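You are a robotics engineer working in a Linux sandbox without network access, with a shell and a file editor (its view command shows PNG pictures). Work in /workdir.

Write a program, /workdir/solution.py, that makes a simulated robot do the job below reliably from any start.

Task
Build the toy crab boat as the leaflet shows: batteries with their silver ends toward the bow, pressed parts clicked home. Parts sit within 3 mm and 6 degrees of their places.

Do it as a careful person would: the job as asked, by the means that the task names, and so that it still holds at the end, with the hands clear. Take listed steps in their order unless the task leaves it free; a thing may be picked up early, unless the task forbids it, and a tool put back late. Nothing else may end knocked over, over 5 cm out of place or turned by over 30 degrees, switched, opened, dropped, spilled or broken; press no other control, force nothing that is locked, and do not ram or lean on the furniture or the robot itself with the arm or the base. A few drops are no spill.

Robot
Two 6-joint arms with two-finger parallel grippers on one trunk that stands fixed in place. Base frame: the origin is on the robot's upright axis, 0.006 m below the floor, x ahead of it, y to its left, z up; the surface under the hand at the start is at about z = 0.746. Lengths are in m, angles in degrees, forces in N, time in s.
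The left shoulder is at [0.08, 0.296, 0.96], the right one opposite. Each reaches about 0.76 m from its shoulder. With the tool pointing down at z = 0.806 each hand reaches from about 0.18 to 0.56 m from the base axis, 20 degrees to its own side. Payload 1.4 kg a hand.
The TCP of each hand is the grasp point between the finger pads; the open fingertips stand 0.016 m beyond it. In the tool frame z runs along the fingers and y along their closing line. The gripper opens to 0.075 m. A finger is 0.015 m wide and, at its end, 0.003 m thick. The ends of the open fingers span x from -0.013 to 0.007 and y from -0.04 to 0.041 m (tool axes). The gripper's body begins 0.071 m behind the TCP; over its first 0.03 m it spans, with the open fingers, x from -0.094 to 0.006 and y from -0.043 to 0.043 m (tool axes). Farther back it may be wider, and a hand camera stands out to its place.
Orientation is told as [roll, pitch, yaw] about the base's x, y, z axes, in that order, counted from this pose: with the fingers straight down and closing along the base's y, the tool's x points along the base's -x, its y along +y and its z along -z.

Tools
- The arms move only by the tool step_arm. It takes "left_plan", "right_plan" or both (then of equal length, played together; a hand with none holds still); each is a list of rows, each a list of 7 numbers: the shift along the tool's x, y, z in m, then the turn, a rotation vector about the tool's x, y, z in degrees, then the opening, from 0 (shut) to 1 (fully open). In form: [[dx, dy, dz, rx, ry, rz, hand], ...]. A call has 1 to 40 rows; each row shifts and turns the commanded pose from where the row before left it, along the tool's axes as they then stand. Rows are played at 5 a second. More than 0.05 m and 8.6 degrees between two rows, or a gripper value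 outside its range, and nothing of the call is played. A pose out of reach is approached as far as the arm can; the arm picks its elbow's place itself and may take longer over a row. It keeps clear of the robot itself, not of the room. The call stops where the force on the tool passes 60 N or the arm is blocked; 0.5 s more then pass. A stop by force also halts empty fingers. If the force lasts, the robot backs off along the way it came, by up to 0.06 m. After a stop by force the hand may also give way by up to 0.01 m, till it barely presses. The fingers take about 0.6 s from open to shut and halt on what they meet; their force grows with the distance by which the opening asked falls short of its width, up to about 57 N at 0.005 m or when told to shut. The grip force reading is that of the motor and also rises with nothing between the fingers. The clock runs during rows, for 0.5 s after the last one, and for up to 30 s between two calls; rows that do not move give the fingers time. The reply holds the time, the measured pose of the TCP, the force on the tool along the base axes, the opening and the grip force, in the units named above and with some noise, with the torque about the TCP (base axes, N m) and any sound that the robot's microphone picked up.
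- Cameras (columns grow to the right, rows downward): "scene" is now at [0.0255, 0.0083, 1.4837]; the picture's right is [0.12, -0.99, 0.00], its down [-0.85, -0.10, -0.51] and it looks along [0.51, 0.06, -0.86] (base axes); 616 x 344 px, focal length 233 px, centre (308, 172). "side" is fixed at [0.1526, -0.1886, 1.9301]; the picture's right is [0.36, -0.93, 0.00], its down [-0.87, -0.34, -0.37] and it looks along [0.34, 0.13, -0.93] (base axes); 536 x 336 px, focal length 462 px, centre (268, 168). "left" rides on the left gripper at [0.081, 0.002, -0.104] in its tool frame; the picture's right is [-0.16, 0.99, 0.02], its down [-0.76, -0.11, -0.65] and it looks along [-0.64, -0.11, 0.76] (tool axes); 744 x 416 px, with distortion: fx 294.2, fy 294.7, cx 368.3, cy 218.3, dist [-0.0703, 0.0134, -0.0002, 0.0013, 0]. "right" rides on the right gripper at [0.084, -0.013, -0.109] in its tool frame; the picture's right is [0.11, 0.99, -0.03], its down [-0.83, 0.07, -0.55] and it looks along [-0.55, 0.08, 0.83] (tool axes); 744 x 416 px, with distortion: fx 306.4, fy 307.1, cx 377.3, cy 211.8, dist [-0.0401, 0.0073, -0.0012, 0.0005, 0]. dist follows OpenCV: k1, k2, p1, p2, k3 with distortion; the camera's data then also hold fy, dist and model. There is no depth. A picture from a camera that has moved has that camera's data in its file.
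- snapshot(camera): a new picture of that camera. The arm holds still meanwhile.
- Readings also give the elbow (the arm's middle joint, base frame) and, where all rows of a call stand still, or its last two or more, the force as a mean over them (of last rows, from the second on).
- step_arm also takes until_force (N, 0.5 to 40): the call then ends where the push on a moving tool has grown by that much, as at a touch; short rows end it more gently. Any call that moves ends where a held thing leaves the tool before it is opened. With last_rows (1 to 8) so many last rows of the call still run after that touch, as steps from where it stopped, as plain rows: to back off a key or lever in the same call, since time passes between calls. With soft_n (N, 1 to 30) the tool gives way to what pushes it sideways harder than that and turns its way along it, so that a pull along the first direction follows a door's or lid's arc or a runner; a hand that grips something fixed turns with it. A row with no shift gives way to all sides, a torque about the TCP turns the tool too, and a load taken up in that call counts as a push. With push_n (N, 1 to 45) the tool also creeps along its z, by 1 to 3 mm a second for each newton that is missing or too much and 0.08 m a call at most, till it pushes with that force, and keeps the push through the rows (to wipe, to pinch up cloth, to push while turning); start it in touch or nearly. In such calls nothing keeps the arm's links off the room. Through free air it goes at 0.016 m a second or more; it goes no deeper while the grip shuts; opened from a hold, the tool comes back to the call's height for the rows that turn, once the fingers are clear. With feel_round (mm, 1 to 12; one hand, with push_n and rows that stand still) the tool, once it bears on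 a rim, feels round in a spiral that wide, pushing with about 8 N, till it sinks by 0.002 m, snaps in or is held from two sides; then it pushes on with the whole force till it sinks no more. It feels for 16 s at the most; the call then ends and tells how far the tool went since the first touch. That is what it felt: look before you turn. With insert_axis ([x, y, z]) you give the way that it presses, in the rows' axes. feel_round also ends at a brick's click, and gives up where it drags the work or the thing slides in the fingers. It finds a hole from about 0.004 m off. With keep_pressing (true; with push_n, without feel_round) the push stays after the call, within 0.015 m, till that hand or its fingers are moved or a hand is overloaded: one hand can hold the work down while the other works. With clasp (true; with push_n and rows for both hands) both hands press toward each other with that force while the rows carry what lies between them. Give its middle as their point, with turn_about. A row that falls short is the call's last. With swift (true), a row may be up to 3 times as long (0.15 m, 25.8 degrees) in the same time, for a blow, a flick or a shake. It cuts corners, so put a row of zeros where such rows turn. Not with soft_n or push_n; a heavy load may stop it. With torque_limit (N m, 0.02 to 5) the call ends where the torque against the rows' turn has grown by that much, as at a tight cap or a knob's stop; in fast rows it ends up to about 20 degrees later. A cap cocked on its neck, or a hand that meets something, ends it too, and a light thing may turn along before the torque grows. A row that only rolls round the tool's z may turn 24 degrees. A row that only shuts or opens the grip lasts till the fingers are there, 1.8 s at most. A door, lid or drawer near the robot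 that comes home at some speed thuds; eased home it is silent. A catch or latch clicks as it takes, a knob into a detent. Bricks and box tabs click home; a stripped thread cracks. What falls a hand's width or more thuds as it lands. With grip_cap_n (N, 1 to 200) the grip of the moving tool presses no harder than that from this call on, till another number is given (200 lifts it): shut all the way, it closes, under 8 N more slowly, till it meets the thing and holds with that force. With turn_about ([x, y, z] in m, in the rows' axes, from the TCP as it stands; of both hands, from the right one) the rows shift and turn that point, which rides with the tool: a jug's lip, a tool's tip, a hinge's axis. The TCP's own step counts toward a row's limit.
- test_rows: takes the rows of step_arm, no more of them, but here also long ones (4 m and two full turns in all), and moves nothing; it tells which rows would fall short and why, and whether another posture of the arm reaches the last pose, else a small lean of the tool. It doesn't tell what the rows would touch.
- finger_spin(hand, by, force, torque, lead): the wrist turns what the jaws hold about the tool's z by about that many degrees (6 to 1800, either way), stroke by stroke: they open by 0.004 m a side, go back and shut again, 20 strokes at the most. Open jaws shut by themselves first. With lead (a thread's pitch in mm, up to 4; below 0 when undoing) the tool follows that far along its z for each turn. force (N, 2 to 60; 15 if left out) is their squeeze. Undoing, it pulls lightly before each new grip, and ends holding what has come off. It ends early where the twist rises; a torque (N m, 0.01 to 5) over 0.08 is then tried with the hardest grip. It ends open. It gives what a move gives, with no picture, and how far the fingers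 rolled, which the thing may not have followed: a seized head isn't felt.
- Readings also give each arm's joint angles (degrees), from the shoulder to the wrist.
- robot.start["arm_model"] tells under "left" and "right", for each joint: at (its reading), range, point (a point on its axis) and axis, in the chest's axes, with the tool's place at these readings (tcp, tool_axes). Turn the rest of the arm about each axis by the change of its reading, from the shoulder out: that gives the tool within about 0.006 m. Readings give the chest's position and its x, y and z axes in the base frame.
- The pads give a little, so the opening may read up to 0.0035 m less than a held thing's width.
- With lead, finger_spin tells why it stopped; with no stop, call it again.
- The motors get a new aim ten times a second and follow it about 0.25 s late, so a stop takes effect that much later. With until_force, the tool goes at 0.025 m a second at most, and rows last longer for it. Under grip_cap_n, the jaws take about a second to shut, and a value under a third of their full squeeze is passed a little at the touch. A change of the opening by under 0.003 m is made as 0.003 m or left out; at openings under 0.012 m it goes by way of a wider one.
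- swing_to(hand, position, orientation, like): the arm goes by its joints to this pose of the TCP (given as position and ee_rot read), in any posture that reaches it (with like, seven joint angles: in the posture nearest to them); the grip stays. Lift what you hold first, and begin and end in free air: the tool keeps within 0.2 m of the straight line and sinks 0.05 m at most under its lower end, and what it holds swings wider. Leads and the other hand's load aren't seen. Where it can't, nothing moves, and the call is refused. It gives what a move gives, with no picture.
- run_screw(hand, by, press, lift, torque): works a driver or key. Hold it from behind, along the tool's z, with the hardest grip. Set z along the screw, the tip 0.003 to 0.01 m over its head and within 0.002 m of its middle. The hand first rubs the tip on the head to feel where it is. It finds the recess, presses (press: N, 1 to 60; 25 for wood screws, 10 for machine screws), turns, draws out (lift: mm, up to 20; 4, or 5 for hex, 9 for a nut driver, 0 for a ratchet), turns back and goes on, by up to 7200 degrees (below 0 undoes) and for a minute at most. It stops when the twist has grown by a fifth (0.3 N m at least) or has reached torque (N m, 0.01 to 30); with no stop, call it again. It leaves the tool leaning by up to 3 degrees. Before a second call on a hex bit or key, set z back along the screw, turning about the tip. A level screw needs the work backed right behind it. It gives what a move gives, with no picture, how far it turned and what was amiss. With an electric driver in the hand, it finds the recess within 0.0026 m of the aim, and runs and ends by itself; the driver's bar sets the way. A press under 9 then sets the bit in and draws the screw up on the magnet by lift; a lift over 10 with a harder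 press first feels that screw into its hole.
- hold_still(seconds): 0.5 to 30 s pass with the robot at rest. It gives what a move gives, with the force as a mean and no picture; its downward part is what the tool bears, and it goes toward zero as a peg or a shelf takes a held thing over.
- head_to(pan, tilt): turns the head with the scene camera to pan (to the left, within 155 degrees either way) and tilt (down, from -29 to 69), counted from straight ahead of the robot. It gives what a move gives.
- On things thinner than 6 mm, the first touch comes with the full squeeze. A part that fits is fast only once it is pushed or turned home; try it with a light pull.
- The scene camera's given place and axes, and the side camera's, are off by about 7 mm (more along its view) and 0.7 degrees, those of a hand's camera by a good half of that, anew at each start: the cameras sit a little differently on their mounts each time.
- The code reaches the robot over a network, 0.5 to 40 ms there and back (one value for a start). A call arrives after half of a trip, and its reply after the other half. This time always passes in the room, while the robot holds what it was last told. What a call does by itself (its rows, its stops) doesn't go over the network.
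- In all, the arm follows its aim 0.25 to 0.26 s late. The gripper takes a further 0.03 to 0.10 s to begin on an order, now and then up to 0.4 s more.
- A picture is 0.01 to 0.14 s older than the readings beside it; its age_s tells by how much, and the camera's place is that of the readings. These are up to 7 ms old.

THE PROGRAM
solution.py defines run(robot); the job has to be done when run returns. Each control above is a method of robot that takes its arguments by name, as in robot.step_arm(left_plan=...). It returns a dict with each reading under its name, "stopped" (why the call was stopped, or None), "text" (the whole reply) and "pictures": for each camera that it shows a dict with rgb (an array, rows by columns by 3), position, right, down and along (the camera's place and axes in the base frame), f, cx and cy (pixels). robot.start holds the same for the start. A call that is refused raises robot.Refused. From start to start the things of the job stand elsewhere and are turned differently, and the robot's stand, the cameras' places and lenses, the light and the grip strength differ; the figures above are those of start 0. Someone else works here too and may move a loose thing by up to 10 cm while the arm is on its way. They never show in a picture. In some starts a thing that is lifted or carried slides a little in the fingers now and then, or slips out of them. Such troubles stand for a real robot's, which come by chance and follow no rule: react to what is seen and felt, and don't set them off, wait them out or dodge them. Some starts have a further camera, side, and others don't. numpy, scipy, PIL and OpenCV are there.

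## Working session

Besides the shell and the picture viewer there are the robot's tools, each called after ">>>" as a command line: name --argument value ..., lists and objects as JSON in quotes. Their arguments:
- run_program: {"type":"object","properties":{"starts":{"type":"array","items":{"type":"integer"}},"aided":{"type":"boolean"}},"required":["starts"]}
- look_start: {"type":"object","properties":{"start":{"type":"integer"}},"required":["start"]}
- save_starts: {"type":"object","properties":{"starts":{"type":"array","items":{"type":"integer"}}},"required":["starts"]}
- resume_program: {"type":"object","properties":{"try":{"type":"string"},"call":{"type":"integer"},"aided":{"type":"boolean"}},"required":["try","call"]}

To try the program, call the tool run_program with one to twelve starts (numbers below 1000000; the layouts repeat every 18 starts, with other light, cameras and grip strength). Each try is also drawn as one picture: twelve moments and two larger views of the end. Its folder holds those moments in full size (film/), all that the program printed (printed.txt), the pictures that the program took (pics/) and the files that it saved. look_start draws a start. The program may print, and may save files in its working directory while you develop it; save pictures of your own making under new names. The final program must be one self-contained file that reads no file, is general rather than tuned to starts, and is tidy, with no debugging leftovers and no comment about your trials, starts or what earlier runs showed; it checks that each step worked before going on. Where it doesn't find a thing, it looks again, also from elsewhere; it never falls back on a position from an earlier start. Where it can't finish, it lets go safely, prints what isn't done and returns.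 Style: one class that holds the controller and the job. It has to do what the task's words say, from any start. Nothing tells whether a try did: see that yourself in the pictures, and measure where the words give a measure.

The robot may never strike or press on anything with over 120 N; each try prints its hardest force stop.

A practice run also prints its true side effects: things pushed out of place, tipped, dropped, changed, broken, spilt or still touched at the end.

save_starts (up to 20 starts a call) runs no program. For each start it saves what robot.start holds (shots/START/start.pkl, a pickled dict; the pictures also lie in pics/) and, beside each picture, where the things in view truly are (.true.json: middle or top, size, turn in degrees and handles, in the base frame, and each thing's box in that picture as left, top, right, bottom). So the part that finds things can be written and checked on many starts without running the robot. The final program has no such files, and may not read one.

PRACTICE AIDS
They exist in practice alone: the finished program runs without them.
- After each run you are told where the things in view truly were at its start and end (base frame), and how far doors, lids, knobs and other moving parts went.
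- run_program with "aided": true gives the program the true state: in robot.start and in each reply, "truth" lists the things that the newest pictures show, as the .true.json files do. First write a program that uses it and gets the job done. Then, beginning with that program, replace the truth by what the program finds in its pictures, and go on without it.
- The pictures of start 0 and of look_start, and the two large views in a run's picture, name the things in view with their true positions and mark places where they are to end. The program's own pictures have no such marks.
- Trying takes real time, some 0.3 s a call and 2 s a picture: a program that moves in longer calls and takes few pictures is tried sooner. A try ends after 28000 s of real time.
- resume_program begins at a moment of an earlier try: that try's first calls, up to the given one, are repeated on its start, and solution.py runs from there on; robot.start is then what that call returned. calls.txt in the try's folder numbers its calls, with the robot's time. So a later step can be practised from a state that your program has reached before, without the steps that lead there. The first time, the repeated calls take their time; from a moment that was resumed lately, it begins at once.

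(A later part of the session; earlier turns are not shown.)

```bash
cd /workdir; ls; wc -l src/*.py; ls dev; ls runs | tail -5; cat build.py; cat dev/m_base.py dev/m_q.py; cat dev/resume
```

```text
build.py
dev
pics
runs
shots
solution.py
src
start0
   104 src/00_head.py
   111 src/10_arm.py
   174 src/20_camera.py
   132 src/30_mesh.py
   212 src/35_shapes.py
    29 src/37_robot.py
   178 src/40_edges.py
   309 src/45_find.py
   434 src/50_plan.py
   167 src/60_control.py
   147 src/62_look.py
    96 src/63_survey.py
   293 src/64_handle.py
   204 src/66_job.py
  2590 total
__pycache__
base0.py
base_b.py
bench.py
ck.py
data.py
design.py
det.py
drift.py
dry.py
errfit.py
feas.py
fm.py
init9.py
initall.py
ins
kin0.py
l1
leaf.py
leaflet.png
lg
lib.py
lv.py
m_base.py
m_ext.py
m_fric.py
m_q.py
m_t.py
m_touch.py
meas.py
mont.py
near.py
ortho.py
paints.py
pl
plot.py
pnp.py
poses9.pkl
refit.py
resume
sfm.py
shapefit.py
show9.py
showdet.py
sm
sub.py
t1.py
t2.py
tab.py
v.png
v2.png
vis.py
zoom.py
031_start14
032_start14
033_start14
033_start16
033_start2
import glob,sys
# python3 build.py [dev_main.py] : dev/lib.py always; solution.py = lib (+ dev main)
src='\n\n'.join(open(f).read().rstrip('\n')+'\n' for f in sorted(glob.glob('/workdir/src/*.py'))).replace('\n\n\n    # ---','\n\n    # ---')
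open('/workdir/dev/lib.py','w').write(src)
if len(sys.argv)>1:
    extra='' if sys.argv[1]=='final' else '\n\n'+'\n'.join(open(f).read() for f in sys.argv[1:])
    open('/workdir/solution.py','w').write(src+extra)
import pickle,time,os,glob,sys,functools,copy
np.set_printoptions(precision=1,suppress=True,linewidth=200);cv2.setNumThreads(1)
START=int(os.getcwd().split('start')[-1].split('_')[0]);T0=time.time();OUT=open('log.txt','w');DEV=Record(n=0,b=None,k=0,depth=0,pics=0,steps=17,truth={})
def P(*x): print('%4d %4.0f %4.0f'%(DEV.n,DEV.b.reply['t'] if DEV.b else 0,time.time()-T0)+' '*DEV.depth,*x,file=OUT,flush=True)
class Spy:
    def __init__(s,r): s.r=r;s.start=r.start;s.Refused=r.Refused
    def __getattr__(s,k):
        def f(**kw):
            try: r=getattr(s.r,k)(**kw)
            except s.r.Refused as e: DEV.n+=1;P('REFUSED',k,e);raise
            DEV.n+=1
            if k=='snapshot':
                DEV.pics+=1;DEV.truth=r.get('truth') or []
            else:
                for l in r['text'].split('\n'):
                    if l and not l.startswith(('t:','left_','right_','chest','head pan','stops so far')) and 'joints allow' not in l: P('!',l[:200])
            return r
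        return f
def crop(v,at,size,n,lines):
    a=np.array(at)-v.pose[:3,3];d=length(a);a=a/d;r=unit(np.cross(a,Z));W=pose(np.stack([r,np.cross(a,r),a],1),v.pose[:3,3]);f=n*d/size
    y,x=np.mgrid[:n,:n];uv=to_pixels(v,carry(inverse(v.pose)@W,np.stack([(x-n/2)/f,(y-n/2)/f,1+0*x],-1))).astype(np.float32)
    im=(255*(cv2.remap(v.rgb,uv,None,cv2.INTER_CUBIC)/255)**.8).astype(np.uint8)
    for l in lines:
        if l.view is v:
            p=carry(inverse(W)@l.body.pose,l.edges.points)
            for q,w in zip(p[:,:2]/p[:,2:]*f+n/2,l.fit):
                if abs(q).max()<3000: cv2.circle(im,(int(q[0]*16),int(q[1]*16)),10,(255,0,255) if w<.25 else (0,255,255) if l.body is lines[0].body else (0,255,0),-1,cv2.LINE_AA,4)
    return im
def where(p): return '%s up%s hd%.0f'%(p.pose[:3,3],p.pose[2,:3],heading(p.pose[:3,0])) if p.pose is not None else None
def mv(p,m): return '%s c%.0f w%.0f%s op%s tilt %.0f>%.0f to%s'%(m.arm.hand,m.cost,m.width,' S'*(m.centre is None),round(m.opening),angle((p.pose@m.grip)[:3,2],-Z),angle((m.goal@m.grip)[:3,2],-Z),m.goal[:3,3])
def hook(name,before=None,after=None):
    if not hasattr(BoatBuilder,name): return
    f=getattr(BoatBuilder,name)
    def g(s,*a,**k):
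        c=before and before(s,*a,**k);DEV.depth+=1;r=f(s,*a,**k);DEV.depth-=1
        if after: after(s,r,c,*a,**k)
        return r
    setattr(BoatBuilder,name,g)
def save(s,*a):
    d={k:v for k,v in vars(s).items() if k not in('robot','reply','views','review')};keep=[(a,a.odds) for a in s.arms.values()]
    for a,_ in keep: a.odds=None
    pickle.dump(d,open('ck%d.pkl'%DEV.n,'wb'))
    for a,o in keep: a.odds=o
def slim(v): return Record(**{k:x for k,x in vars(v).items() if k not in('odds','code','grain','arms')})
def refit0(s,part,views,spread,base=None,held=False,**k):
    DEV.k+=1
    os.path.exists('fit%d.pkl'%DEV.n) or pickle.dump(Record(scale=s.scale,things=[(t.kind,t.pose,t is part,t is base,t.fitted) for t in s.scene() if t.kind!='leaflet'],views=[slim(v) for v in views],spread=spread,held=held),open('fit%d.pkl'%DEV.n,'wb'));return part.pose,[v.pose for v in views],base and base.pose
def refit1(s,r,c,part,views,spread,base=None,held=False,**k):
    m=carry(part.pose,part.mesh.middle*(1,1,.3));P('refit',(100*np.array(r.scores)).astype(int),r.counts.astype(int),'mv',m-carry(c[0],part.mesh.middle*(1,1,.3)),'%.1f'%apart(c[0],part.pose)[1],'c',*[carry(v.pose@inverse(p),m)-m for v,p in zip(views+[base],c[1]+[c[2]])] if base else '')
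    os.path.exists('fit%d.jpg'%DEV.n) or cv2.imwrite('fit%d.jpg'%DEV.n,np.hstack([crop(v,m,min(2*part.mesh.radius+40,110 if part.kind!='deck' else 400),330,r.lines) for v in views])[...,::-1])
hook('refit',refit0,refit1)
PL=open('plays.txt','w')
hook('play',lambda s,a,*x,**k:(a.joints,a.aim,sys._getframe(2).f_code.co_name),lambda s,r,c,a,*x,**k:print(DEV.n,c[2],a.hand,*np.r_[c[0],c[1],a.joints,a.aim,a.force,a.opening].round(3),file=PL,flush=True))
hook('fit_part',lambda s,p,st:(save(s),P('=====',st.kind)),lambda s,r,c,p,st:P('=====',st.kind,bool(r)))
hook('gather',lambda s:(save(s),P('===== gather')),lambda s,r,c:P('===== gather',True))
hook('pick',lambda s,p,m:(save(s),P('pick',p.kind,where(p),mv(p,m))),lambda s,r,c,p,m:P('picked',r,'op %.1f'%m.arm.opening,m.arm.squeeze))
hook('rake',lambda s,p,m:(save(s),P('RAKE',p.kind,m.arm.hand,'c%.0f'%m.cost,m.stroke[:2].round(),where(p))))
hook('tamp',lambda s,p,st:(save(s),P('tamp')))
hook('swivel',lambda s,p,st:(save(s),P('swivel')),lambda s,r,*a:r or P('noswivel'))
hook('see_boat',lambda s,v,p:s.named('hull').pose,lambda s,r,c,v,p:(apart(c,s.named('hull').pose)[0]>3 or apart(c,s.named('hull').pose)[0]==0) and P('boat',(inverse(c)@s.named('hull').pose)[:3,3]))
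hook('watch',lambda s,a,g,e,eyes:len(eyes),lambda s,r,c,a,g,e,eyes:len(eyes)>c or P('NOWATCH'))
hook('approach',None,lambda s,r,c,p,m,side:r is None and P('noappr'))
hook('fits_in',None,lambda s,r,c,*a:r or P('NOFIT'))
hook('see_grasp',lambda s,a,*x:(a.grasp,DEV.k),lambda s,r,c,a,*x:(not r or DEV.k-c[1]>9 or apart(c[0],a.grasp)[0]>4) and P('slid',r,DEV.k-c[1],np.array(apart(c[0],a.grasp))))
hook('holding',lambda s,a:a.held,lambda s,r,c,a:c and not r and P('LOST'))
hook('settle',lambda s,*a,**k:DEV.n,lambda s,r,c,*a,**k:(r>1.4 or DEV.n-c>5) and P('settle',DEV.n-c,'%.1f'%r))
hook('travel',None,lambda s,r,c,a,g:r or P('NO WAY',a.hand,s.posture(a),g))
hook('locate',None,lambda s,r,c,p:P('locate',r,where(p)))
hook('search',None,lambda s,r,c,p,v,m,re:P('search',re,len(v),r and '%.2f'%r.score))
def mis(s,p,st): return six_of(inverse(s.seat_of(p,st))@p.pose)*[1,1,1,57,57,57]
hook('check_seat',None,lambda s,r,c,p,st,v:P('misfit',mis(s,p,st),'' if p.sure else 'unsure'))
def off(s,a): return six_of(inverse(DEV.seat)@s.tool(a)@a.grasp)*[1,1,1,57,57,57]
hook('insert',lambda s,a,st,seat:setattr(DEV,'seat',seat),lambda s,r,c,a,st,seat:P('inserted',r,off(s,a),'entry %.1f'%(st.entry*s.scale)))
DEV.z=[]
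hook('push',None,lambda s,r,c,a,pt,f,*x:DEV.z.append(round(-f[-1][2])))
hook('press_home',lambda s,*a:DEV.z.clear(),lambda s,r,c,a,*x:P('pressed',s.clicks>0,np.array(DEV.z[-2:-1]),'op %.1f'%a.opening))
class U(pickle.Unpickler):
    def find_class(s,m,n): return Record if n=='BoatBuilder' else super().find_class(m,n)
def quick(b):
    R=U(open(glob.glob(f'/workdir/runs/01[234]_start{START}')[0]+'/b.pkl','rb')).load();b.scale,b.top,b.trunk=R.scale,R.top,R.trunk
    b.things=[t if t.kind=='leaflet' else Record(**{**vars(new_thing(t.kind,b.scale,t.pose)),'sure':t.sure}) for t in R.things]
    for h,a in b.arms.items():
        r=R.arms[h];a.root,a.faults,a.mount,a.white=r.root,r.faults,r.mount,r.white;b.swing(a,mirrored(h,PARKED));a.asked=0;a.odds=paint_odds(a.white)
def begin(robot,resume=None):
    if robot.start['t']>0: robot.start['pictures']=pickle.load(open('/workdir/shots/0/start.pkl','rb'))['pictures']
    b=DEV.b=BoatBuilder(Spy(robot))
    if robot.start['t']>0:
        d,DEV.n,DEV.steps=[l for l in open('/workdir/dev/resume') if '_start%d '%START in l][-1].split();DEV.n=int(DEV.n);vars(b).update(pickle.load(open(f'/workdir/runs/{d}/ck{DEV.n}.pkl','rb')))
        for a in b.arms.values(): a.odds=paint_odds(a.white)
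    else: quick(b)
    return b
def run(robot):
    b=begin(robot);done=sum(bool(t.fitted) for t in b.things if t.kind not in('hull','leaflet'))
    if done+int(DEV.steps)<17: b.review=lambda:[]
    left=b.assemble(STEPS[done:done+int(DEV.steps)]);P('LEFT',len(left))
    for a in b.arms.values(): b.park(a)
025_start14 177 1
025_start17 524 1
```

```bash
cd /workdir; cat src/50_plan.py
```

```text
# ---------------------------------------------------------------- keeping clear

def finger_balls():
    balls, z = [], 14.5
    while z > FINGER[0, 0]:
        aft, fore, inner, outer = (np.interp(z, FINGER[:, 0], column) for column in FINGER.T[1:])
        radius = max((outer - inner) / 2, 1.4)
        spacing = 1.2 * radius + 2.2
        balls += [(x, inner + radius, z, radius)
                  for x in np.linspace(aft + radius - 1, fore - radius + 0.5, int((fore - aft) / spacing) + 1)]
        z -= spacing
    return np.array(balls)


# Balls are rows of x, y, z and radius.
FINGER_BALLS = finger_balls()
PALM_BALLS = np.array([(x, y, -78, 19) for x in (-77, -55, -33, -11) for y in (-26, 0, 26)]
                      + [(-44, 0, z, 36) for z in (-110, -140, -170)] + [(x, 0, -120, 15) for x in range(10, 91, 20)])
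LINK_BALLS = {2: np.array([(x, 0, 60, 44) for x in (50, 100, 150, 200, 245)] + [(0, 0, 0, 50)]),
              3: np.array([(0, 0, -40, 40), (35, 0, -74, 36), (-35, 0, -74, 36)])}
TRUNK_MESH = mesh_of([block("robot", -40, 0, 320, 800, 700, 900), block("robot", -30, 0, 160, 160, 900, 1550),
                      *[rod("robot", 60, 900, 1020, shift(65, y)) for y in (-300, 300)]])


def obstacles_of(bodies):
    """Search trees of points on the bodies' surfaces, a fine and a coarse one."""
    fine, coarse = [], []
    for body in bodies:
        mesh, plain = body.mesh, body.mesh.paints.max() <= PAINT["robot"]
        if not hasattr(mesh, "dots"):
            mesh.dots = [surface_points(mesh, int(mesh.areas.sum() / (150 if plain else area)) + 9)[0] for area in (2.5, 30)]
        fine.append(carry(body.pose, mesh.dots[0]))
        coarse.append(carry(body.pose, mesh.dots[1]))
    return [cKDTree(np.vstack(points), balanced_tree=False) for points in (fine, coarse)]


def hand_balls(arm, opening, rough=False):
    """The hand, in the tool's frame."""
    finger = FINGER_BALLS + (0, opening / 2, 0, 0)
    if rough:
        finger = np.vstack([finger[finger[:, 3] < 5][::4] + (0, 0, 0, 1), finger[finger[:, 3] >= 5]])
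    finger = np.vstack([finger, [(x, opening / 2 + 16, -66, 10) for x in (-84, -57, -31, -4)]])
    return np.vstack([finger, finger * (1, -1, 1, 1), PALM_BALLS, np.r_[carry(arm.mount, (0, 0, -14)), 16]])


def table_room(poses, balls):
    """For each pose, the height of the lowest ball over the table, which the fingertips may touch."""
    return (poses[:, 2, :3] @ balls[:, :3].T + poses[:, 2, 3:] - balls[:, 3] + 2 * (balls[:, 3] < 2)).min(1)


def ball_room(obstacles, poses, balls, enough, table=True):
    """For each pose, the least distance of the balls from the table and the obstacles, up to enough."""
    centres, radii = carry(poses, balls[:, :3]), balls[:, 3]
    room = np.minimum(table_room(poses, balls) if table else np.full(len(poses), np.inf), enough)
    for low, high in ((25, 60), (5, 25), (0, 5)):
        sized, free = (radii > low) & (radii <= high), room > 0
        if sized.any() and free.any():
            far = obstacles[low > 0].query(centres[free][:, sized], distance_upper_bound=radii[sized].max() + enough)[0]
            room[free] = np.minimum(room[free], (far - radii[sized]).min(-1))
    return room


def arm_room(arm, obstacles, postures, opening, enough):
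    """For each posture, the least distance of an arm and of what it holds from the obstacles, up to enough."""
    frames, balls = arm_frames(arm.root, postures), hand_balls(arm, opening, True)
    if arm.held:
        count = int(np.clip(arm.held.mesh.areas.sum() / 60, 50, 600))
        balls = np.vstack([balls, np.c_[carry(arm.grasp, surface_points(arm.held.mesh, count)[0]), np.full(count, 2)]])
    return np.min([ball_room(obstacles, frames[:, link], some, enough)
                   for link, some in {6: balls, **LINK_BALLS}.items()], 0)


def find_way(arm, obstacles, start, goal, opening, rng):
    """Postures from start to goal between which the arm can go straight by its joints, or None."""
    ends = np.array([start, goal])
    at_ends, tips = arm_room(arm, obstacles, ends, opening, 30), tool_pose(arm.root, ends)[:, :3, 3]

    def free(one, two, wanted):
        postures = in_steps([one, two], 14, 4)
        gone = length(tool_pose(arm.root, postures)[:, None, :3, 3] - tips)
        needed = np.minimum((0.7 * at_ends - 1 + 0.2 * gone).min(1), wanted)
        return all((arm_room(arm, obstacles, postures[first::4], opening, 30) >= needed[first::4]).all()
                   for first in (2, 0, 1, 3) if first < len(postures))

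    for attempt in range(300):
        wanted = max(28 - attempt / 8, 12)
        lifts = np.outer(rng.uniform(0, min(4 * attempt, 45), 2), (0, -1, 0, 0, 0, 0))
        over = ends + lifts + rng.normal(size=(2, 6)) * np.clip(attempt / 4 - 4, 0, 22)
        if attempt % 3 == 2:
            over[:, 3:] = over[rng.integers(2), 3:]
        if (joint_room(over - arm.faults[0]) >= min(0, joint_room(ends - arm.faults[0]).min())).all():
            if free(*over, wanted) and free(start, over[0], wanted) and free(over[1], goal, wanted):
                return np.array([start, *over, goal]) if attempt else ends
    return None


def posture_cost(arm, tools):
    """How awkward tool poses are for an arm; infinite where they are out of its reach."""
    joints = solve_arm(arm.root, tools) - arm.faults[0]
    room = np.minimum(joint_room(joints), np.minimum(72 - abs(joints[..., 4]), 220 - joints[..., 2] - joints[..., 3]))
    return np.where(room > 1, 24 / (abs(room) + 3) + (joints[..., 4] / 45) ** 4 + reach_doubt(joints), np.inf)


# ---------------------------------------------------------------- grips

def all_round(centre, width, cost=0, ways=range(0, 180, 15)):
    return [(centre, turn(Z, way)[:3, 0], width, cost) for way in ways]


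# Where a part can be held: the point between the pads, the closing line, the width, and a cost.
# A part that swivels on its peg is turned by one of its flats.
FLATS = {"mast": [((0, y, 97.4), X, 3.6, 0) for y in (-19, 19)],
         "rudder": [((-20, 0, 27), Y, 3.6, 0), ((-27, 0, 18), Y, 3.6, 1)]}
HOLDS = {
    "ballast": [((0, 0, 12), Y, 23.6, 0), ((0, 0, 12), X, 53.6, 0), ((0, 0, 7.6), Z, 15.3, 1)],
    "motor": [((0, 0, 12), Y, 23.6, 0), ((0, 0, 14), Y, 23.6, 1.5), ((1.1, 0, 17), X, 29.7, 5), ((0, 0, 9), Z, 18, 1)],
    "battery": [((0, 0, 0), Y, 13.6, 0), ((0, 0, 0), X, 48.4, 3)],
    "rudder": FLATS["rudder"] + all_round((0, 0, 34), 13.4, 5, range(45, 136, 15))
              + [((1, 0, 30.2), Z, 23.7, 2),
                 *[((-14.5, 1.7 * side, 19), turn(Z, -8 * side)[:3, 0], 42.4, 8) for side in (1, -1)]],
    "deck": [((46.1, 0, 13), X, 49.4, 1), ((32, 0, 13), Y, 43.2, 3), ((-13.1, 0, 16), Y, 46.6, 0)],
    "creel": [((0, 0, 18), Y, 38.4, 0), ((0, 0, 11.5), X, 30, 4)],
    "drum": [((0, 0, 0), X, 17.4, 0)],
    "hatch": all_round((0, 0, 15), 11.6) + [((0, 0, 7), X, 34.1, 3), ((0, 0, 7), Y, 40, 3)],
    "mast": all_round((0, 0, 10), 15.8, 0) + all_round((0, 0, 32), 7.1, 1) + all_round((0, 0, 65), 6.5, 2),
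    "ring": [((0, 0, 5.8), X, 35, 0)],
    "wheelhouse": [((0, 0, 33), Y, 50.2, 0), ((0, 0, 33), X, 56.2, 0.5), ((0, 0, 21), Z, 41.8, 2),
                   *[((0, y, 35), Y, 3.3, 3) for y in (-23.4, 23.4)], *[((x, 0, 35), X, 3.3, 3) for x in (-26.4, 26.4)]],
    "roof": all_round((-16.1, 0, 17.5), 11.4, 0.5) + [((0, 0, 8), Y, 55.5, 0)],
    "red light": [((0, 0, 10), X, 12.6, 0), ((0, 0, 13), X, 12.6, 1)],
    "green light": [((0, 0, 10), X, 12.6, 0), ((0, 0, 13), X, 12.6, 1)],
    "stack": [((0, 0, 25), X, 21.4, 0)],
}
PAD_X = -2
PAD = shift(PAD_X, 0, 10)
FINGERTIP = np.array([PAD_X, 0, 15.5])
BACK_OFF = 55
LIFT = 40


def grasp_spread(mesh, grasp):
    """The covariance of a held part's pose: it may have slid along the pads, or turned between them."""
    into = np.kron(np.eye(2), grasp[:3, :3].T)
    return (into @ np.diag([2, 0.5, 2, *np.radians([1.2, 1, 1.2])]) ** 2 @ into.T + swivel_spread(mesh, 0 * Z, Z, 3)
            + swivel_spread(mesh, (inverse(grasp) @ PAD)[:3, 3], grasp[1, :3], 4))


def grips_of(part, scale, arm, holds=HOLDS):
    """The tool poses, in a part's own frame, in which the hand can hold it."""
    body = obstacles_of([Record(mesh=part.mesh, pose=shift(z=1000))])
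    depths = np.array([12, 10, 7, 2])
    hands = pairs(pairs(turn(Y, np.arange(0, 360, 5)), twofold(Z)), shift(-PAD_X, 0, -depths))
    rows = []
    for centre, line, width, cost in holds[part.kind]:
        down = X if line[2] else -Z
        tools = pose(np.stack([np.cross(line, down), line, down], 1), scale * np.array(centre)) @ hands
        fits = np.all([ball_room(body, shift(z=1000) @ tools, hand_balls(arm, scale * width + gap), 2) > least
                       for gap, least in ((3, 0.3), (12, 1))], 0)
        rows += [(tool, scale * width, cost + (depth / 8) ** 2, scale * np.array(centre))
                 for tool, depth in zip(tools[fits], np.resize(depths, len(tools))[fits])]
    return Record(**dict(zip(("tools", "widths", "costs", "centres"), map(np.array, zip(*rows)))))


def grip_options(arm, grips, places, rise, wanted=True):
    """The grips that an arm reaches on a part in any of the places, and can lift it by rise with."""
    upward = places[:, 2, :3] @ grips.tools[:, :3, :3]
    grip, place = np.nonzero((upward[..., 2] < 0.1) & (abs(upward[..., 1]) < 0.62) & np.reshape(wanted, (-1, 1)))
    tools = places[place] @ grips.tools[grip]
    tilt, low_eye = angle(tools[:, :3, 2], -Z), np.maximum(0.35 - tools[:, 2, :3] @ unit(arm.mount[:3, 3]), 0)
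    cost = posture_cost(arm, tools) + (tilt / 40) ** 2 + (tilt / 55) ** 6 + 12 * tools[:, 2, 1] ** 2 + 12 * low_eye ** 2
    good = np.isfinite(cost)
    ends = np.array([shift(z=rise) @ tools[good], tools[good] @ shift(z=-BACK_OFF)])
    balls = np.vstack([hand_balls(arm, 30)[-len(PALM_BALLS) - 1:] + (0, 0, 0, 2), FINGER_BALLS])
    good[good] = np.isfinite(posture_cost(arm, ends)).all(0) & (table_room(tools[good], balls) > 1.2)
    return Record(grip=grip[good], place=places[place[good]], tool=tools[good], cost=cost[good], rise=rise,
                  opening=np.full(good.sum(), np.nan))


def check_option(arm, grips, options, number, obstacles, gaps):
    """Adds to an option's cost how tight it is for the hand, with the best of the gaps beside the part."""
    tool, width = options.tool[number], grips.widths[options.grip[number]]
    balls = hand_balls(arm, width)
    room = ball_room(obstacles, tool[None], balls, 2)[0]
    if room > 1.2:
        room = ball_room(obstacles, shift(z=np.linspace(0, options.rise, 4)) @ tool, balls, 12).min()
    best = (np.inf, 0)
    for opening in np.minimum(width + 2 * np.array(gaps), FULL_OPENING) if room > 1.2 else ():
        least = min(room, ball_room(obstacles, tool @ shift(z=[0, -8, -25, -BACK_OFF]), hand_balls(arm, opening), 12).min())
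        if least > 1.2:
            best = min(best, (12 / least + 4 * gaps[0] / (opening - width), opening))
    options.cost[number] += best[0]
    options.opening[number] = best[1]


def plan_move(arm, part, start, goals, rise, obstacles, limit=np.inf):
    """The best way for one arm to take a part from start to one of the goals, if it costs less than limit."""
    grips = part.grips
    take = grip_options(arm, grips, start @ lookalikes(part, 10), LIFT)
    leave = grip_options(arm, grips, goals, rise, np.isin(np.arange(len(grips.costs)), take.grip))
    while len(leave.grip):
        least = np.full((2, len(grips.costs)), np.inf)
        hopes = [options.cost + 3 * np.isnan(options.opening) for options in (take, leave)]
        for row, options, hope in zip(least, (take, leave), hopes):
            np.minimum.at(row, options.grip, hope)
        total = least.sum(0) + grips.costs
        grip = total.argmin()
        if not total[grip] < limit:
            break
        first, second = (np.where(options.grip == grip, hope, np.inf).argmin() for options, hope in zip((take, leave), hopes))
        if np.isnan(leave.opening[second]):
            check_option(arm, grips, leave, second, obstacles, (3.5, 2))
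        elif np.isnan(take.opening[first]):
            check_option(arm, grips, take, first, obstacles, (8, 5, 3))
        else:
            twin = inverse(start) @ take.place[first]
            return Record(arm=arm, cost=total[grip], goal=leave.place[second] @ inverse(twin), hold=grips.tools[grip],
                          grip=twin @ grips.tools[grip], centre=carry(twin, grips.centres[grip]), width=grips.widths[grip],
                          opening=take.opening[first])
    return None


def best_move(arms, part, start, goals, rise, obstacles, limit=np.inf):
    best = None
    for arm in arms:
        best = plan_move(arm, part, start, goals, rise, obstacles, best.cost if best else limit) or best
    return best


def link_costs(arms, part, stops, ends, rise, obstacles):
    """For each stop in the open, about what it costs to move a part between there and one of the ends."""
    grips, costs = part.grips, np.full(len(stops), np.inf)
    for arm in arms:
        options, least = grip_options(arm, grips, ends, rise), np.full(len(grips.costs), np.inf)
        order = np.argsort(options.cost + grips.costs[options.grip])
        for number in np.r_[order[:100], order[100::len(order) // 300 + 1]]:
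            if options.cost[number] + 4 < least[options.grip[number]]:
                check_option(arm, grips, options, number, obstacles, (4,))
                least[options.grip[number]] = min(least[options.grip[number]], options.cost[number])
        for number, stop in enumerate(stops if np.isfinite(least).any() else ()):
            there = grip_options(arm, grips, stop @ lookalikes(part, 20), LIFT, np.isfinite(least))
            costs[number] = np.min(there.cost + (least + grips.costs)[there.grip], initial=costs[number])
    return costs


def free_stops(part, rests, top, obstacles, rng, count):
    """Random poses in which a part can be put down on the table, clear of everything."""
    spots = np.c_[rng.triangular((200, -520), (380, 0), (650, 520), (30000, 2)), np.zeros(30000)]
    stops = pose(at=spots) @ turn(Z, rng.uniform(0, 360, len(spots))) @ rests[rng.integers(len(rests), size=len(spots))]
    points, big = surface_points(part.mesh, 150)[0], part.kind in BIG
    stops = stops[inside(top, spots) > 45]
    for some in (points[::25], points):
        placed = carry(stops, some)
        clear = obstacles[1].query(placed * (1, 1, 0.2), distance_upper_bound=18 if big else 22)[0].min(1)
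        stops = stops[np.isinf(clear) & (inside(top, placed).min(1) > (-15 if big else 25))][:8 * count]
    return stops[:count]


def reachable_tools(arm, points, obstacles, rng, count):
    """Up to so many random, free tool poses that an arm reaches with its fingertips at one of the points."""
    draws, kept = 5 * count, np.zeros((0, 4, 4))
    for _ in range(6):
        if len(kept) < 10:
            outward = heading(points[0] - arm.root[:3, 3]) + rng.normal(0, 30, draws)
            turns = turn(Z, outward) @ turn(Y, 180 - 70 * np.sqrt(rng.random(draws))) @ turn(Z, rng.uniform(0, 360, draws))
        else:
            turns = pose(rng.choice(kept, draws)[:, :3, :3]) @ nudge(rng.normal(size=(draws, 6)) * (0, 0, 0, .06, .06, .2))
        tools = pose(at=rng.choice(points, draws)) @ turns @ pose(at=-FINGERTIP)
        tools = tools[np.isfinite(posture_cost(arm, tools))][:count]
        kept = np.vstack([kept, tools[ball_room(obstacles, tools, hand_balls(arm, 0, True), 1) > 0]])
        if len(kept) >= count:
            break
    return kept[:count]


def plan_snatch(arm, part, obstacles, rng):
    """A rough grip on a part that lies where no proper one can be had; it will do to carry the part nearer."""
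    points, faces = surface_points(part.mesh, int(np.clip(part.mesh.areas.sum() / 3, 800, 3000)))
    normals = part.mesh.normals[faces]
    inner = rng.integers(len(points), size=20000)
    inner = carry(part.pose, points[inner] - rng.uniform(0, 9, (len(inner), 1)) * normals[inner])
    tools = reachable_tools(arm, inner, obstacles, rng, 15000) @ shift(z=4.5)
    found = []
    for tool, half in zip(tools, itertools.cycle((12, 25, 50))):
        into = inverse(tool) @ part.pose
        x, y, z = carry(into, points).T
        between = (abs(x - PAD_X) < 5) & (abs(y) < half) & (abs(z - 5) < 8)
        if between.sum() < 8:
            continue
        y, facing, on_pad = y[between], normals[between] @ into[1, :3], np.c_[x, z][between]
        touched = y > y.max() - 0.8, y < y.min() + 0.8
        square = min(facing[touched[0]].max(), -facing[touched[1]].min())
        askew = length(on_pad[touched[0]].mean(0) - on_pad[touched[1]].mean(0)) / (np.ptp(y) + 4)
        if square > 0.75 and np.ptp(y) < 62:
            tool = tool @ shift(y=(y.max() + y.min()) / 2)
            lever = length(carry(inverse(tool) @ part.pose, part.mesh.middle) - (PAD_X, 0, 8))
            found.append((20 * (1 - square) + 3 * askew + 8 * tool[2, 1] ** 2 + lever / 8, tool, np.ptp(y)))
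    best, own = None, obstacles_of([part])
    for cost, tool, width in sorted(found, key=lambda option: option[0])[:1200]:
        cost += posture_cost(arm, np.array([tool, shift(z=LIFT) @ tool])).max()
        for opening in np.minimum(width + np.array([10, 18, 28]), FULL_OPENING):
            if cost < (best.cost - 2 if best else np.inf):
                way, balls = tool @ shift(z=[0, -8, -25, -BACK_OFF]), hand_balls(arm, opening)
                room = min(ball_room(obstacles, np.array([*way, shift(z=LIFT) @ tool]), balls, 8).min(),
                           ball_room(own, way, balls, 8).min())
                if room > 1.5 and (not best or cost + 14 / room < best.cost):
                    best = Record(arm=arm, cost=cost + 14 / room, grip=inverse(part.pose) @ tool, centre=None, width=width,
                                  opening=opening)
    return best


def best_touch(arm, part, tools, costs, strokes, obstacles):
    """The best of the poses in which the shut fingers can come down on a part and then make a stroke."""
    best, balls = None, hand_balls(arm, 0)
    for number in np.argsort(costs)[:min(np.isfinite(costs).sum(), 1500)]:
        if best and costs[number] + 2 > best.cost:
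            break
        stroke = strokes[number]
        way = pose(at=[BACK_OFF * Z, 20 * Z, 0 * Z, stroke / 3, stroke * 2 / 3, stroke, stroke + LIFT * Z]) @ tools[number]
        room = ball_room(obstacles, way, balls, 7).min()
        cost = costs[number] + 14 / max(room, 1)
        if room > 1.5 and np.isfinite(posture_cost(arm, way)).all() and (not best or cost < best.cost):
            best = Record(arm=arm, cost=cost, grip=inverse(part.pose) @ tools[number], stroke=stroke, opening=0)
    return best


def plan_tamp(arm, part, point, obstacles, rng):
    """A pose in which the shut fingers can press down on a point of a part; they lie across a round one."""
    tools = reachable_tools(arm, carry(part.pose, [point]) + 4 * Z, obstacles, rng, 3000)
    costs = posture_cost(arm, tools) + (angle(tools[:, :3, 2], -Z) / 10) ** 2
    if part.axis is not None:
        costs += 20 * (tools[:, :3, 0] @ part.pose[:3, :3] @ part.axis) ** 2
    return best_touch(arm, part, tools, costs, np.zeros((len(tools), 3)), obstacles)


def plan_rake(arm, part, top, obstacles, rng):
    """A stroke of the shut fingers that brings a part to where it is easier to take; a round one rolls half as far."""
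    middle, skin = carry(part.pose, part.mesh.middle), carry(part.pose, surface_points(part.mesh, 2000)[0])

    def trouble(points):
        reach = length((points - arm.root[:3, 3])[..., :2])
        crowd = obstacles[1].query(points + 50 * Z)[0]
        return sum(np.maximum(excess, 0) for excess in (reach - 540, 240 - reach, (70 - crowd) / 2, 60 - inside(top, points)))

    ways, upper = turn(Z, np.arange(0, 360, 10))[:, :3, 0], skin[skin[:, 2] > skin[:, 2].min() + 5][::10]
    strokes = ways[:, None] * np.arange(0, 71, 5)[:, None]
    room = obstacles[0].query(upper + strokes[:, :, None], distance_upper_bound=9)[0].min(2)
    gains = (trouble(middle) - trouble(middle + strokes) + length(strokes) / 10) * np.cumprod(room > min(room[0, 0] - 1, 8), 1)
    strokes, gains = strokes[np.arange(len(ways)), gains.argmax(1)], gains.max(1)
    tools = reachable_tools(arm, rng.normal(rng.choice(skin, 20000), 4), obstacles, rng, 8000)
    balls = hand_balls(arm, 0)
    balls = balls[balls[:, 2] > -25]
    centres = carry(tools, balls[:, :3])
    far, nearest = cKDTree(skin).query(centres, distance_upper_bound=10)
    first = np.arange(len(tools)), (far - balls[:, 3]).argmin(1)
    gap, touched = (far - balls[:, 3])[first], skin[nearest[first] % len(skin)]
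    behind = unit(touched - centres[first]) @ ways.T
    aside = np.cross(touched - middle, Z) @ ways.T
    share = np.ones_like(behind)
    if part.axis is not None and abs(part.pose[2, :3] @ part.axis) < 0.5:
        rolls = abs(ways @ part.pose[:3, :3] @ part.axis) < 0.9
        overhang = (carry(tools, FINGERTIP) - middle) @ ways.T
        share, gains = np.where(rolls, np.clip(1.6 * overhang / (length(strokes) + 1), 0, 1), 1), gains / (1 + rolls)
    costs = posture_cost(arm, tools)[:, None] / 4 + 6 * (1 - behind) + (aside / 3) ** 2 - 3 * np.sqrt(gains * share * abs(behind))
    costs[(behind < 0.05) | (gains * share < 3) | (abs(gap - 1) > 1)[:, None]] = np.inf
    costs[ball_room(obstacles_of([part]), shift(z=6) @ tools, balls, 2) < 0.5] = np.inf
    chosen = np.arange(len(tools)), costs.argmin(1)
    return best_touch(arm, part, tools, costs[chosen], strokes[chosen[1]] * share[chosen][:, None], obstacles)


def cheapest(moves):
    return min(filter(None, moves), key=lambda move: move.cost, default=None)


def plan_view(arm, points, bodies, obstacles, others, distance, rng):
    """A posture from which an arm's camera sees the points, from another side than the other cameras, or None."""
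    count, middle = 20000, points.mean(0)
    toward = unit(rng.normal(size=(count, 3)))
    toward[:, 2] = -abs(toward[:, 2])
    far = distance * rng.triangular(0.8, 0.8, 3.5, count)
    facing = turn(Z, heading(toward)) @ turn(Y, angle(toward, Z)) @ turn(Z, rng.uniform(0, 360, count))
    aside = rng.uniform((-22, -28), (3, 28), (count, 2))
    cameras = pose(at=middle - far[:, None] * toward) @ facing @ turn(X, aside[:, 0]) @ turn(Y, aside[:, 1])
    tools = cameras @ inverse(arm.mount)
    cost = posture_cost(arm, tools) / 4 + 2 * far / distance + (toward[:, 2] + 0.65) ** 2 * 4 + (toward[:, 2] > -0.25) * 5
    for other in others:
        way = unit(middle - other)
        cost += 4 * (toward @ way) ** 4 + 5 * (toward[:, :2] @ way[:2]) ** 2
    reached = np.isfinite(cost)
    for point in rng.choice(points, 12):
        cost[reached] += (cast(point, -toward[reached], bodies)[0] < far[reached]) / 2
    order = np.argsort(cost)[:min(np.isfinite(cost).sum(), 800)]
    best = Record(cost=np.inf, posture=None)
    for some in np.array_split(order, 20):
        if not len(some) or cost[some[0]] > best.cost:
            break
        postures = solve_arm(arm.root, tools[some])
        free = np.all([arm_room(arm, obstacles, postures - (0, raised, 0, 0, 0, 0), arm.asked, 30) > 24
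                       for raised in (0, 10, 22)], 0)
        for number, posture in zip(some[free], postures[free]):
            view = Record(**vars(arm.lens))
            view.pose, view.robot = cameras[number], arm_bodies(arm_frames(arm.root, posture), arm.asked, arm.mount, True)
            share = in_sight(view, points, bodies, 15).mean()
            if share > 0.2 and cost[number] + 4 * (1 - share) < best.cost:
                best = Record(cost=cost[number] + 4 * (1 - share), posture=posture, arm=arm)
    return best


# ---------------------------------------------------------------- the leaflet's steps

def new_step(kind, base, at, entry, drop=0, press=()):
    """A part, what it sits on and where, how far over its seat it begins to go in, how far it may sink by itself,
    and where on it to press, if it has to click."""
    return Record(kind=kind, base=base, at=np.array(at), entry=entry, drop=drop, press=np.array(press))


STEPS = [
    new_step("ballast", "hull", (58.0, 0, 25.5), 5, drop=2),
    new_step("motor", "hull", (-123.3, 0, 25.5), 6, press=[(1, 0, 17.4)]),
    new_step("battery", "hull", (-66.2, 0, 36), 11.4, press=[(0, 0, 6.8)]),
    new_step("battery", "hull", (-6.1, 0, 36), 11.4, press=[(0, 0, 6.8)]),
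    new_step("rudder", "hull", (-190.5, 0, 22.8), 18.3),
    new_step("deck", "hull", (0, 0, 69.4), 7.6, press=[(4, 0, 4.2), (-136, 0, 4.2), (60, 0, 17.3)]),
    new_step("creel", "deck", (-96.2, 0, 4.2), 5.4, drop=1),
    new_step("creel", "deck", (-136.3, 0, 4.2), 5.4, drop=1),
    new_step("drum", "deck", (-13.1, 0, 19.5), 14),
    new_step("hatch", "deck", (-54.1, 0, 5.3), 5.7),
    new_step("ring", "deck", (124.2, 0, 4.2), 15, drop=4),
    new_step("mast", "deck", (94.1, 0, 4.2), 12),
    new_step("wheelhouse", "deck", (46.1, 0, 4.2), 13),
    new_step("roof", "wheelhouse", (0, 0, 35.3), 6.5, press=[(2, 0, 10.2), (-16.1, 0, 22.2)]),
    new_step("red light", "roof", (20.1, 18, 10.2), 8.3, press=[(0, 0, 16.5)]),
    new_step("green light", "roof", (20.1, -18, 10.2), 8.3, press=[(0, 0, 16.5)]),
    new_step("stack", "roof", (-16.1, 0, 10.2), 12),
]
```

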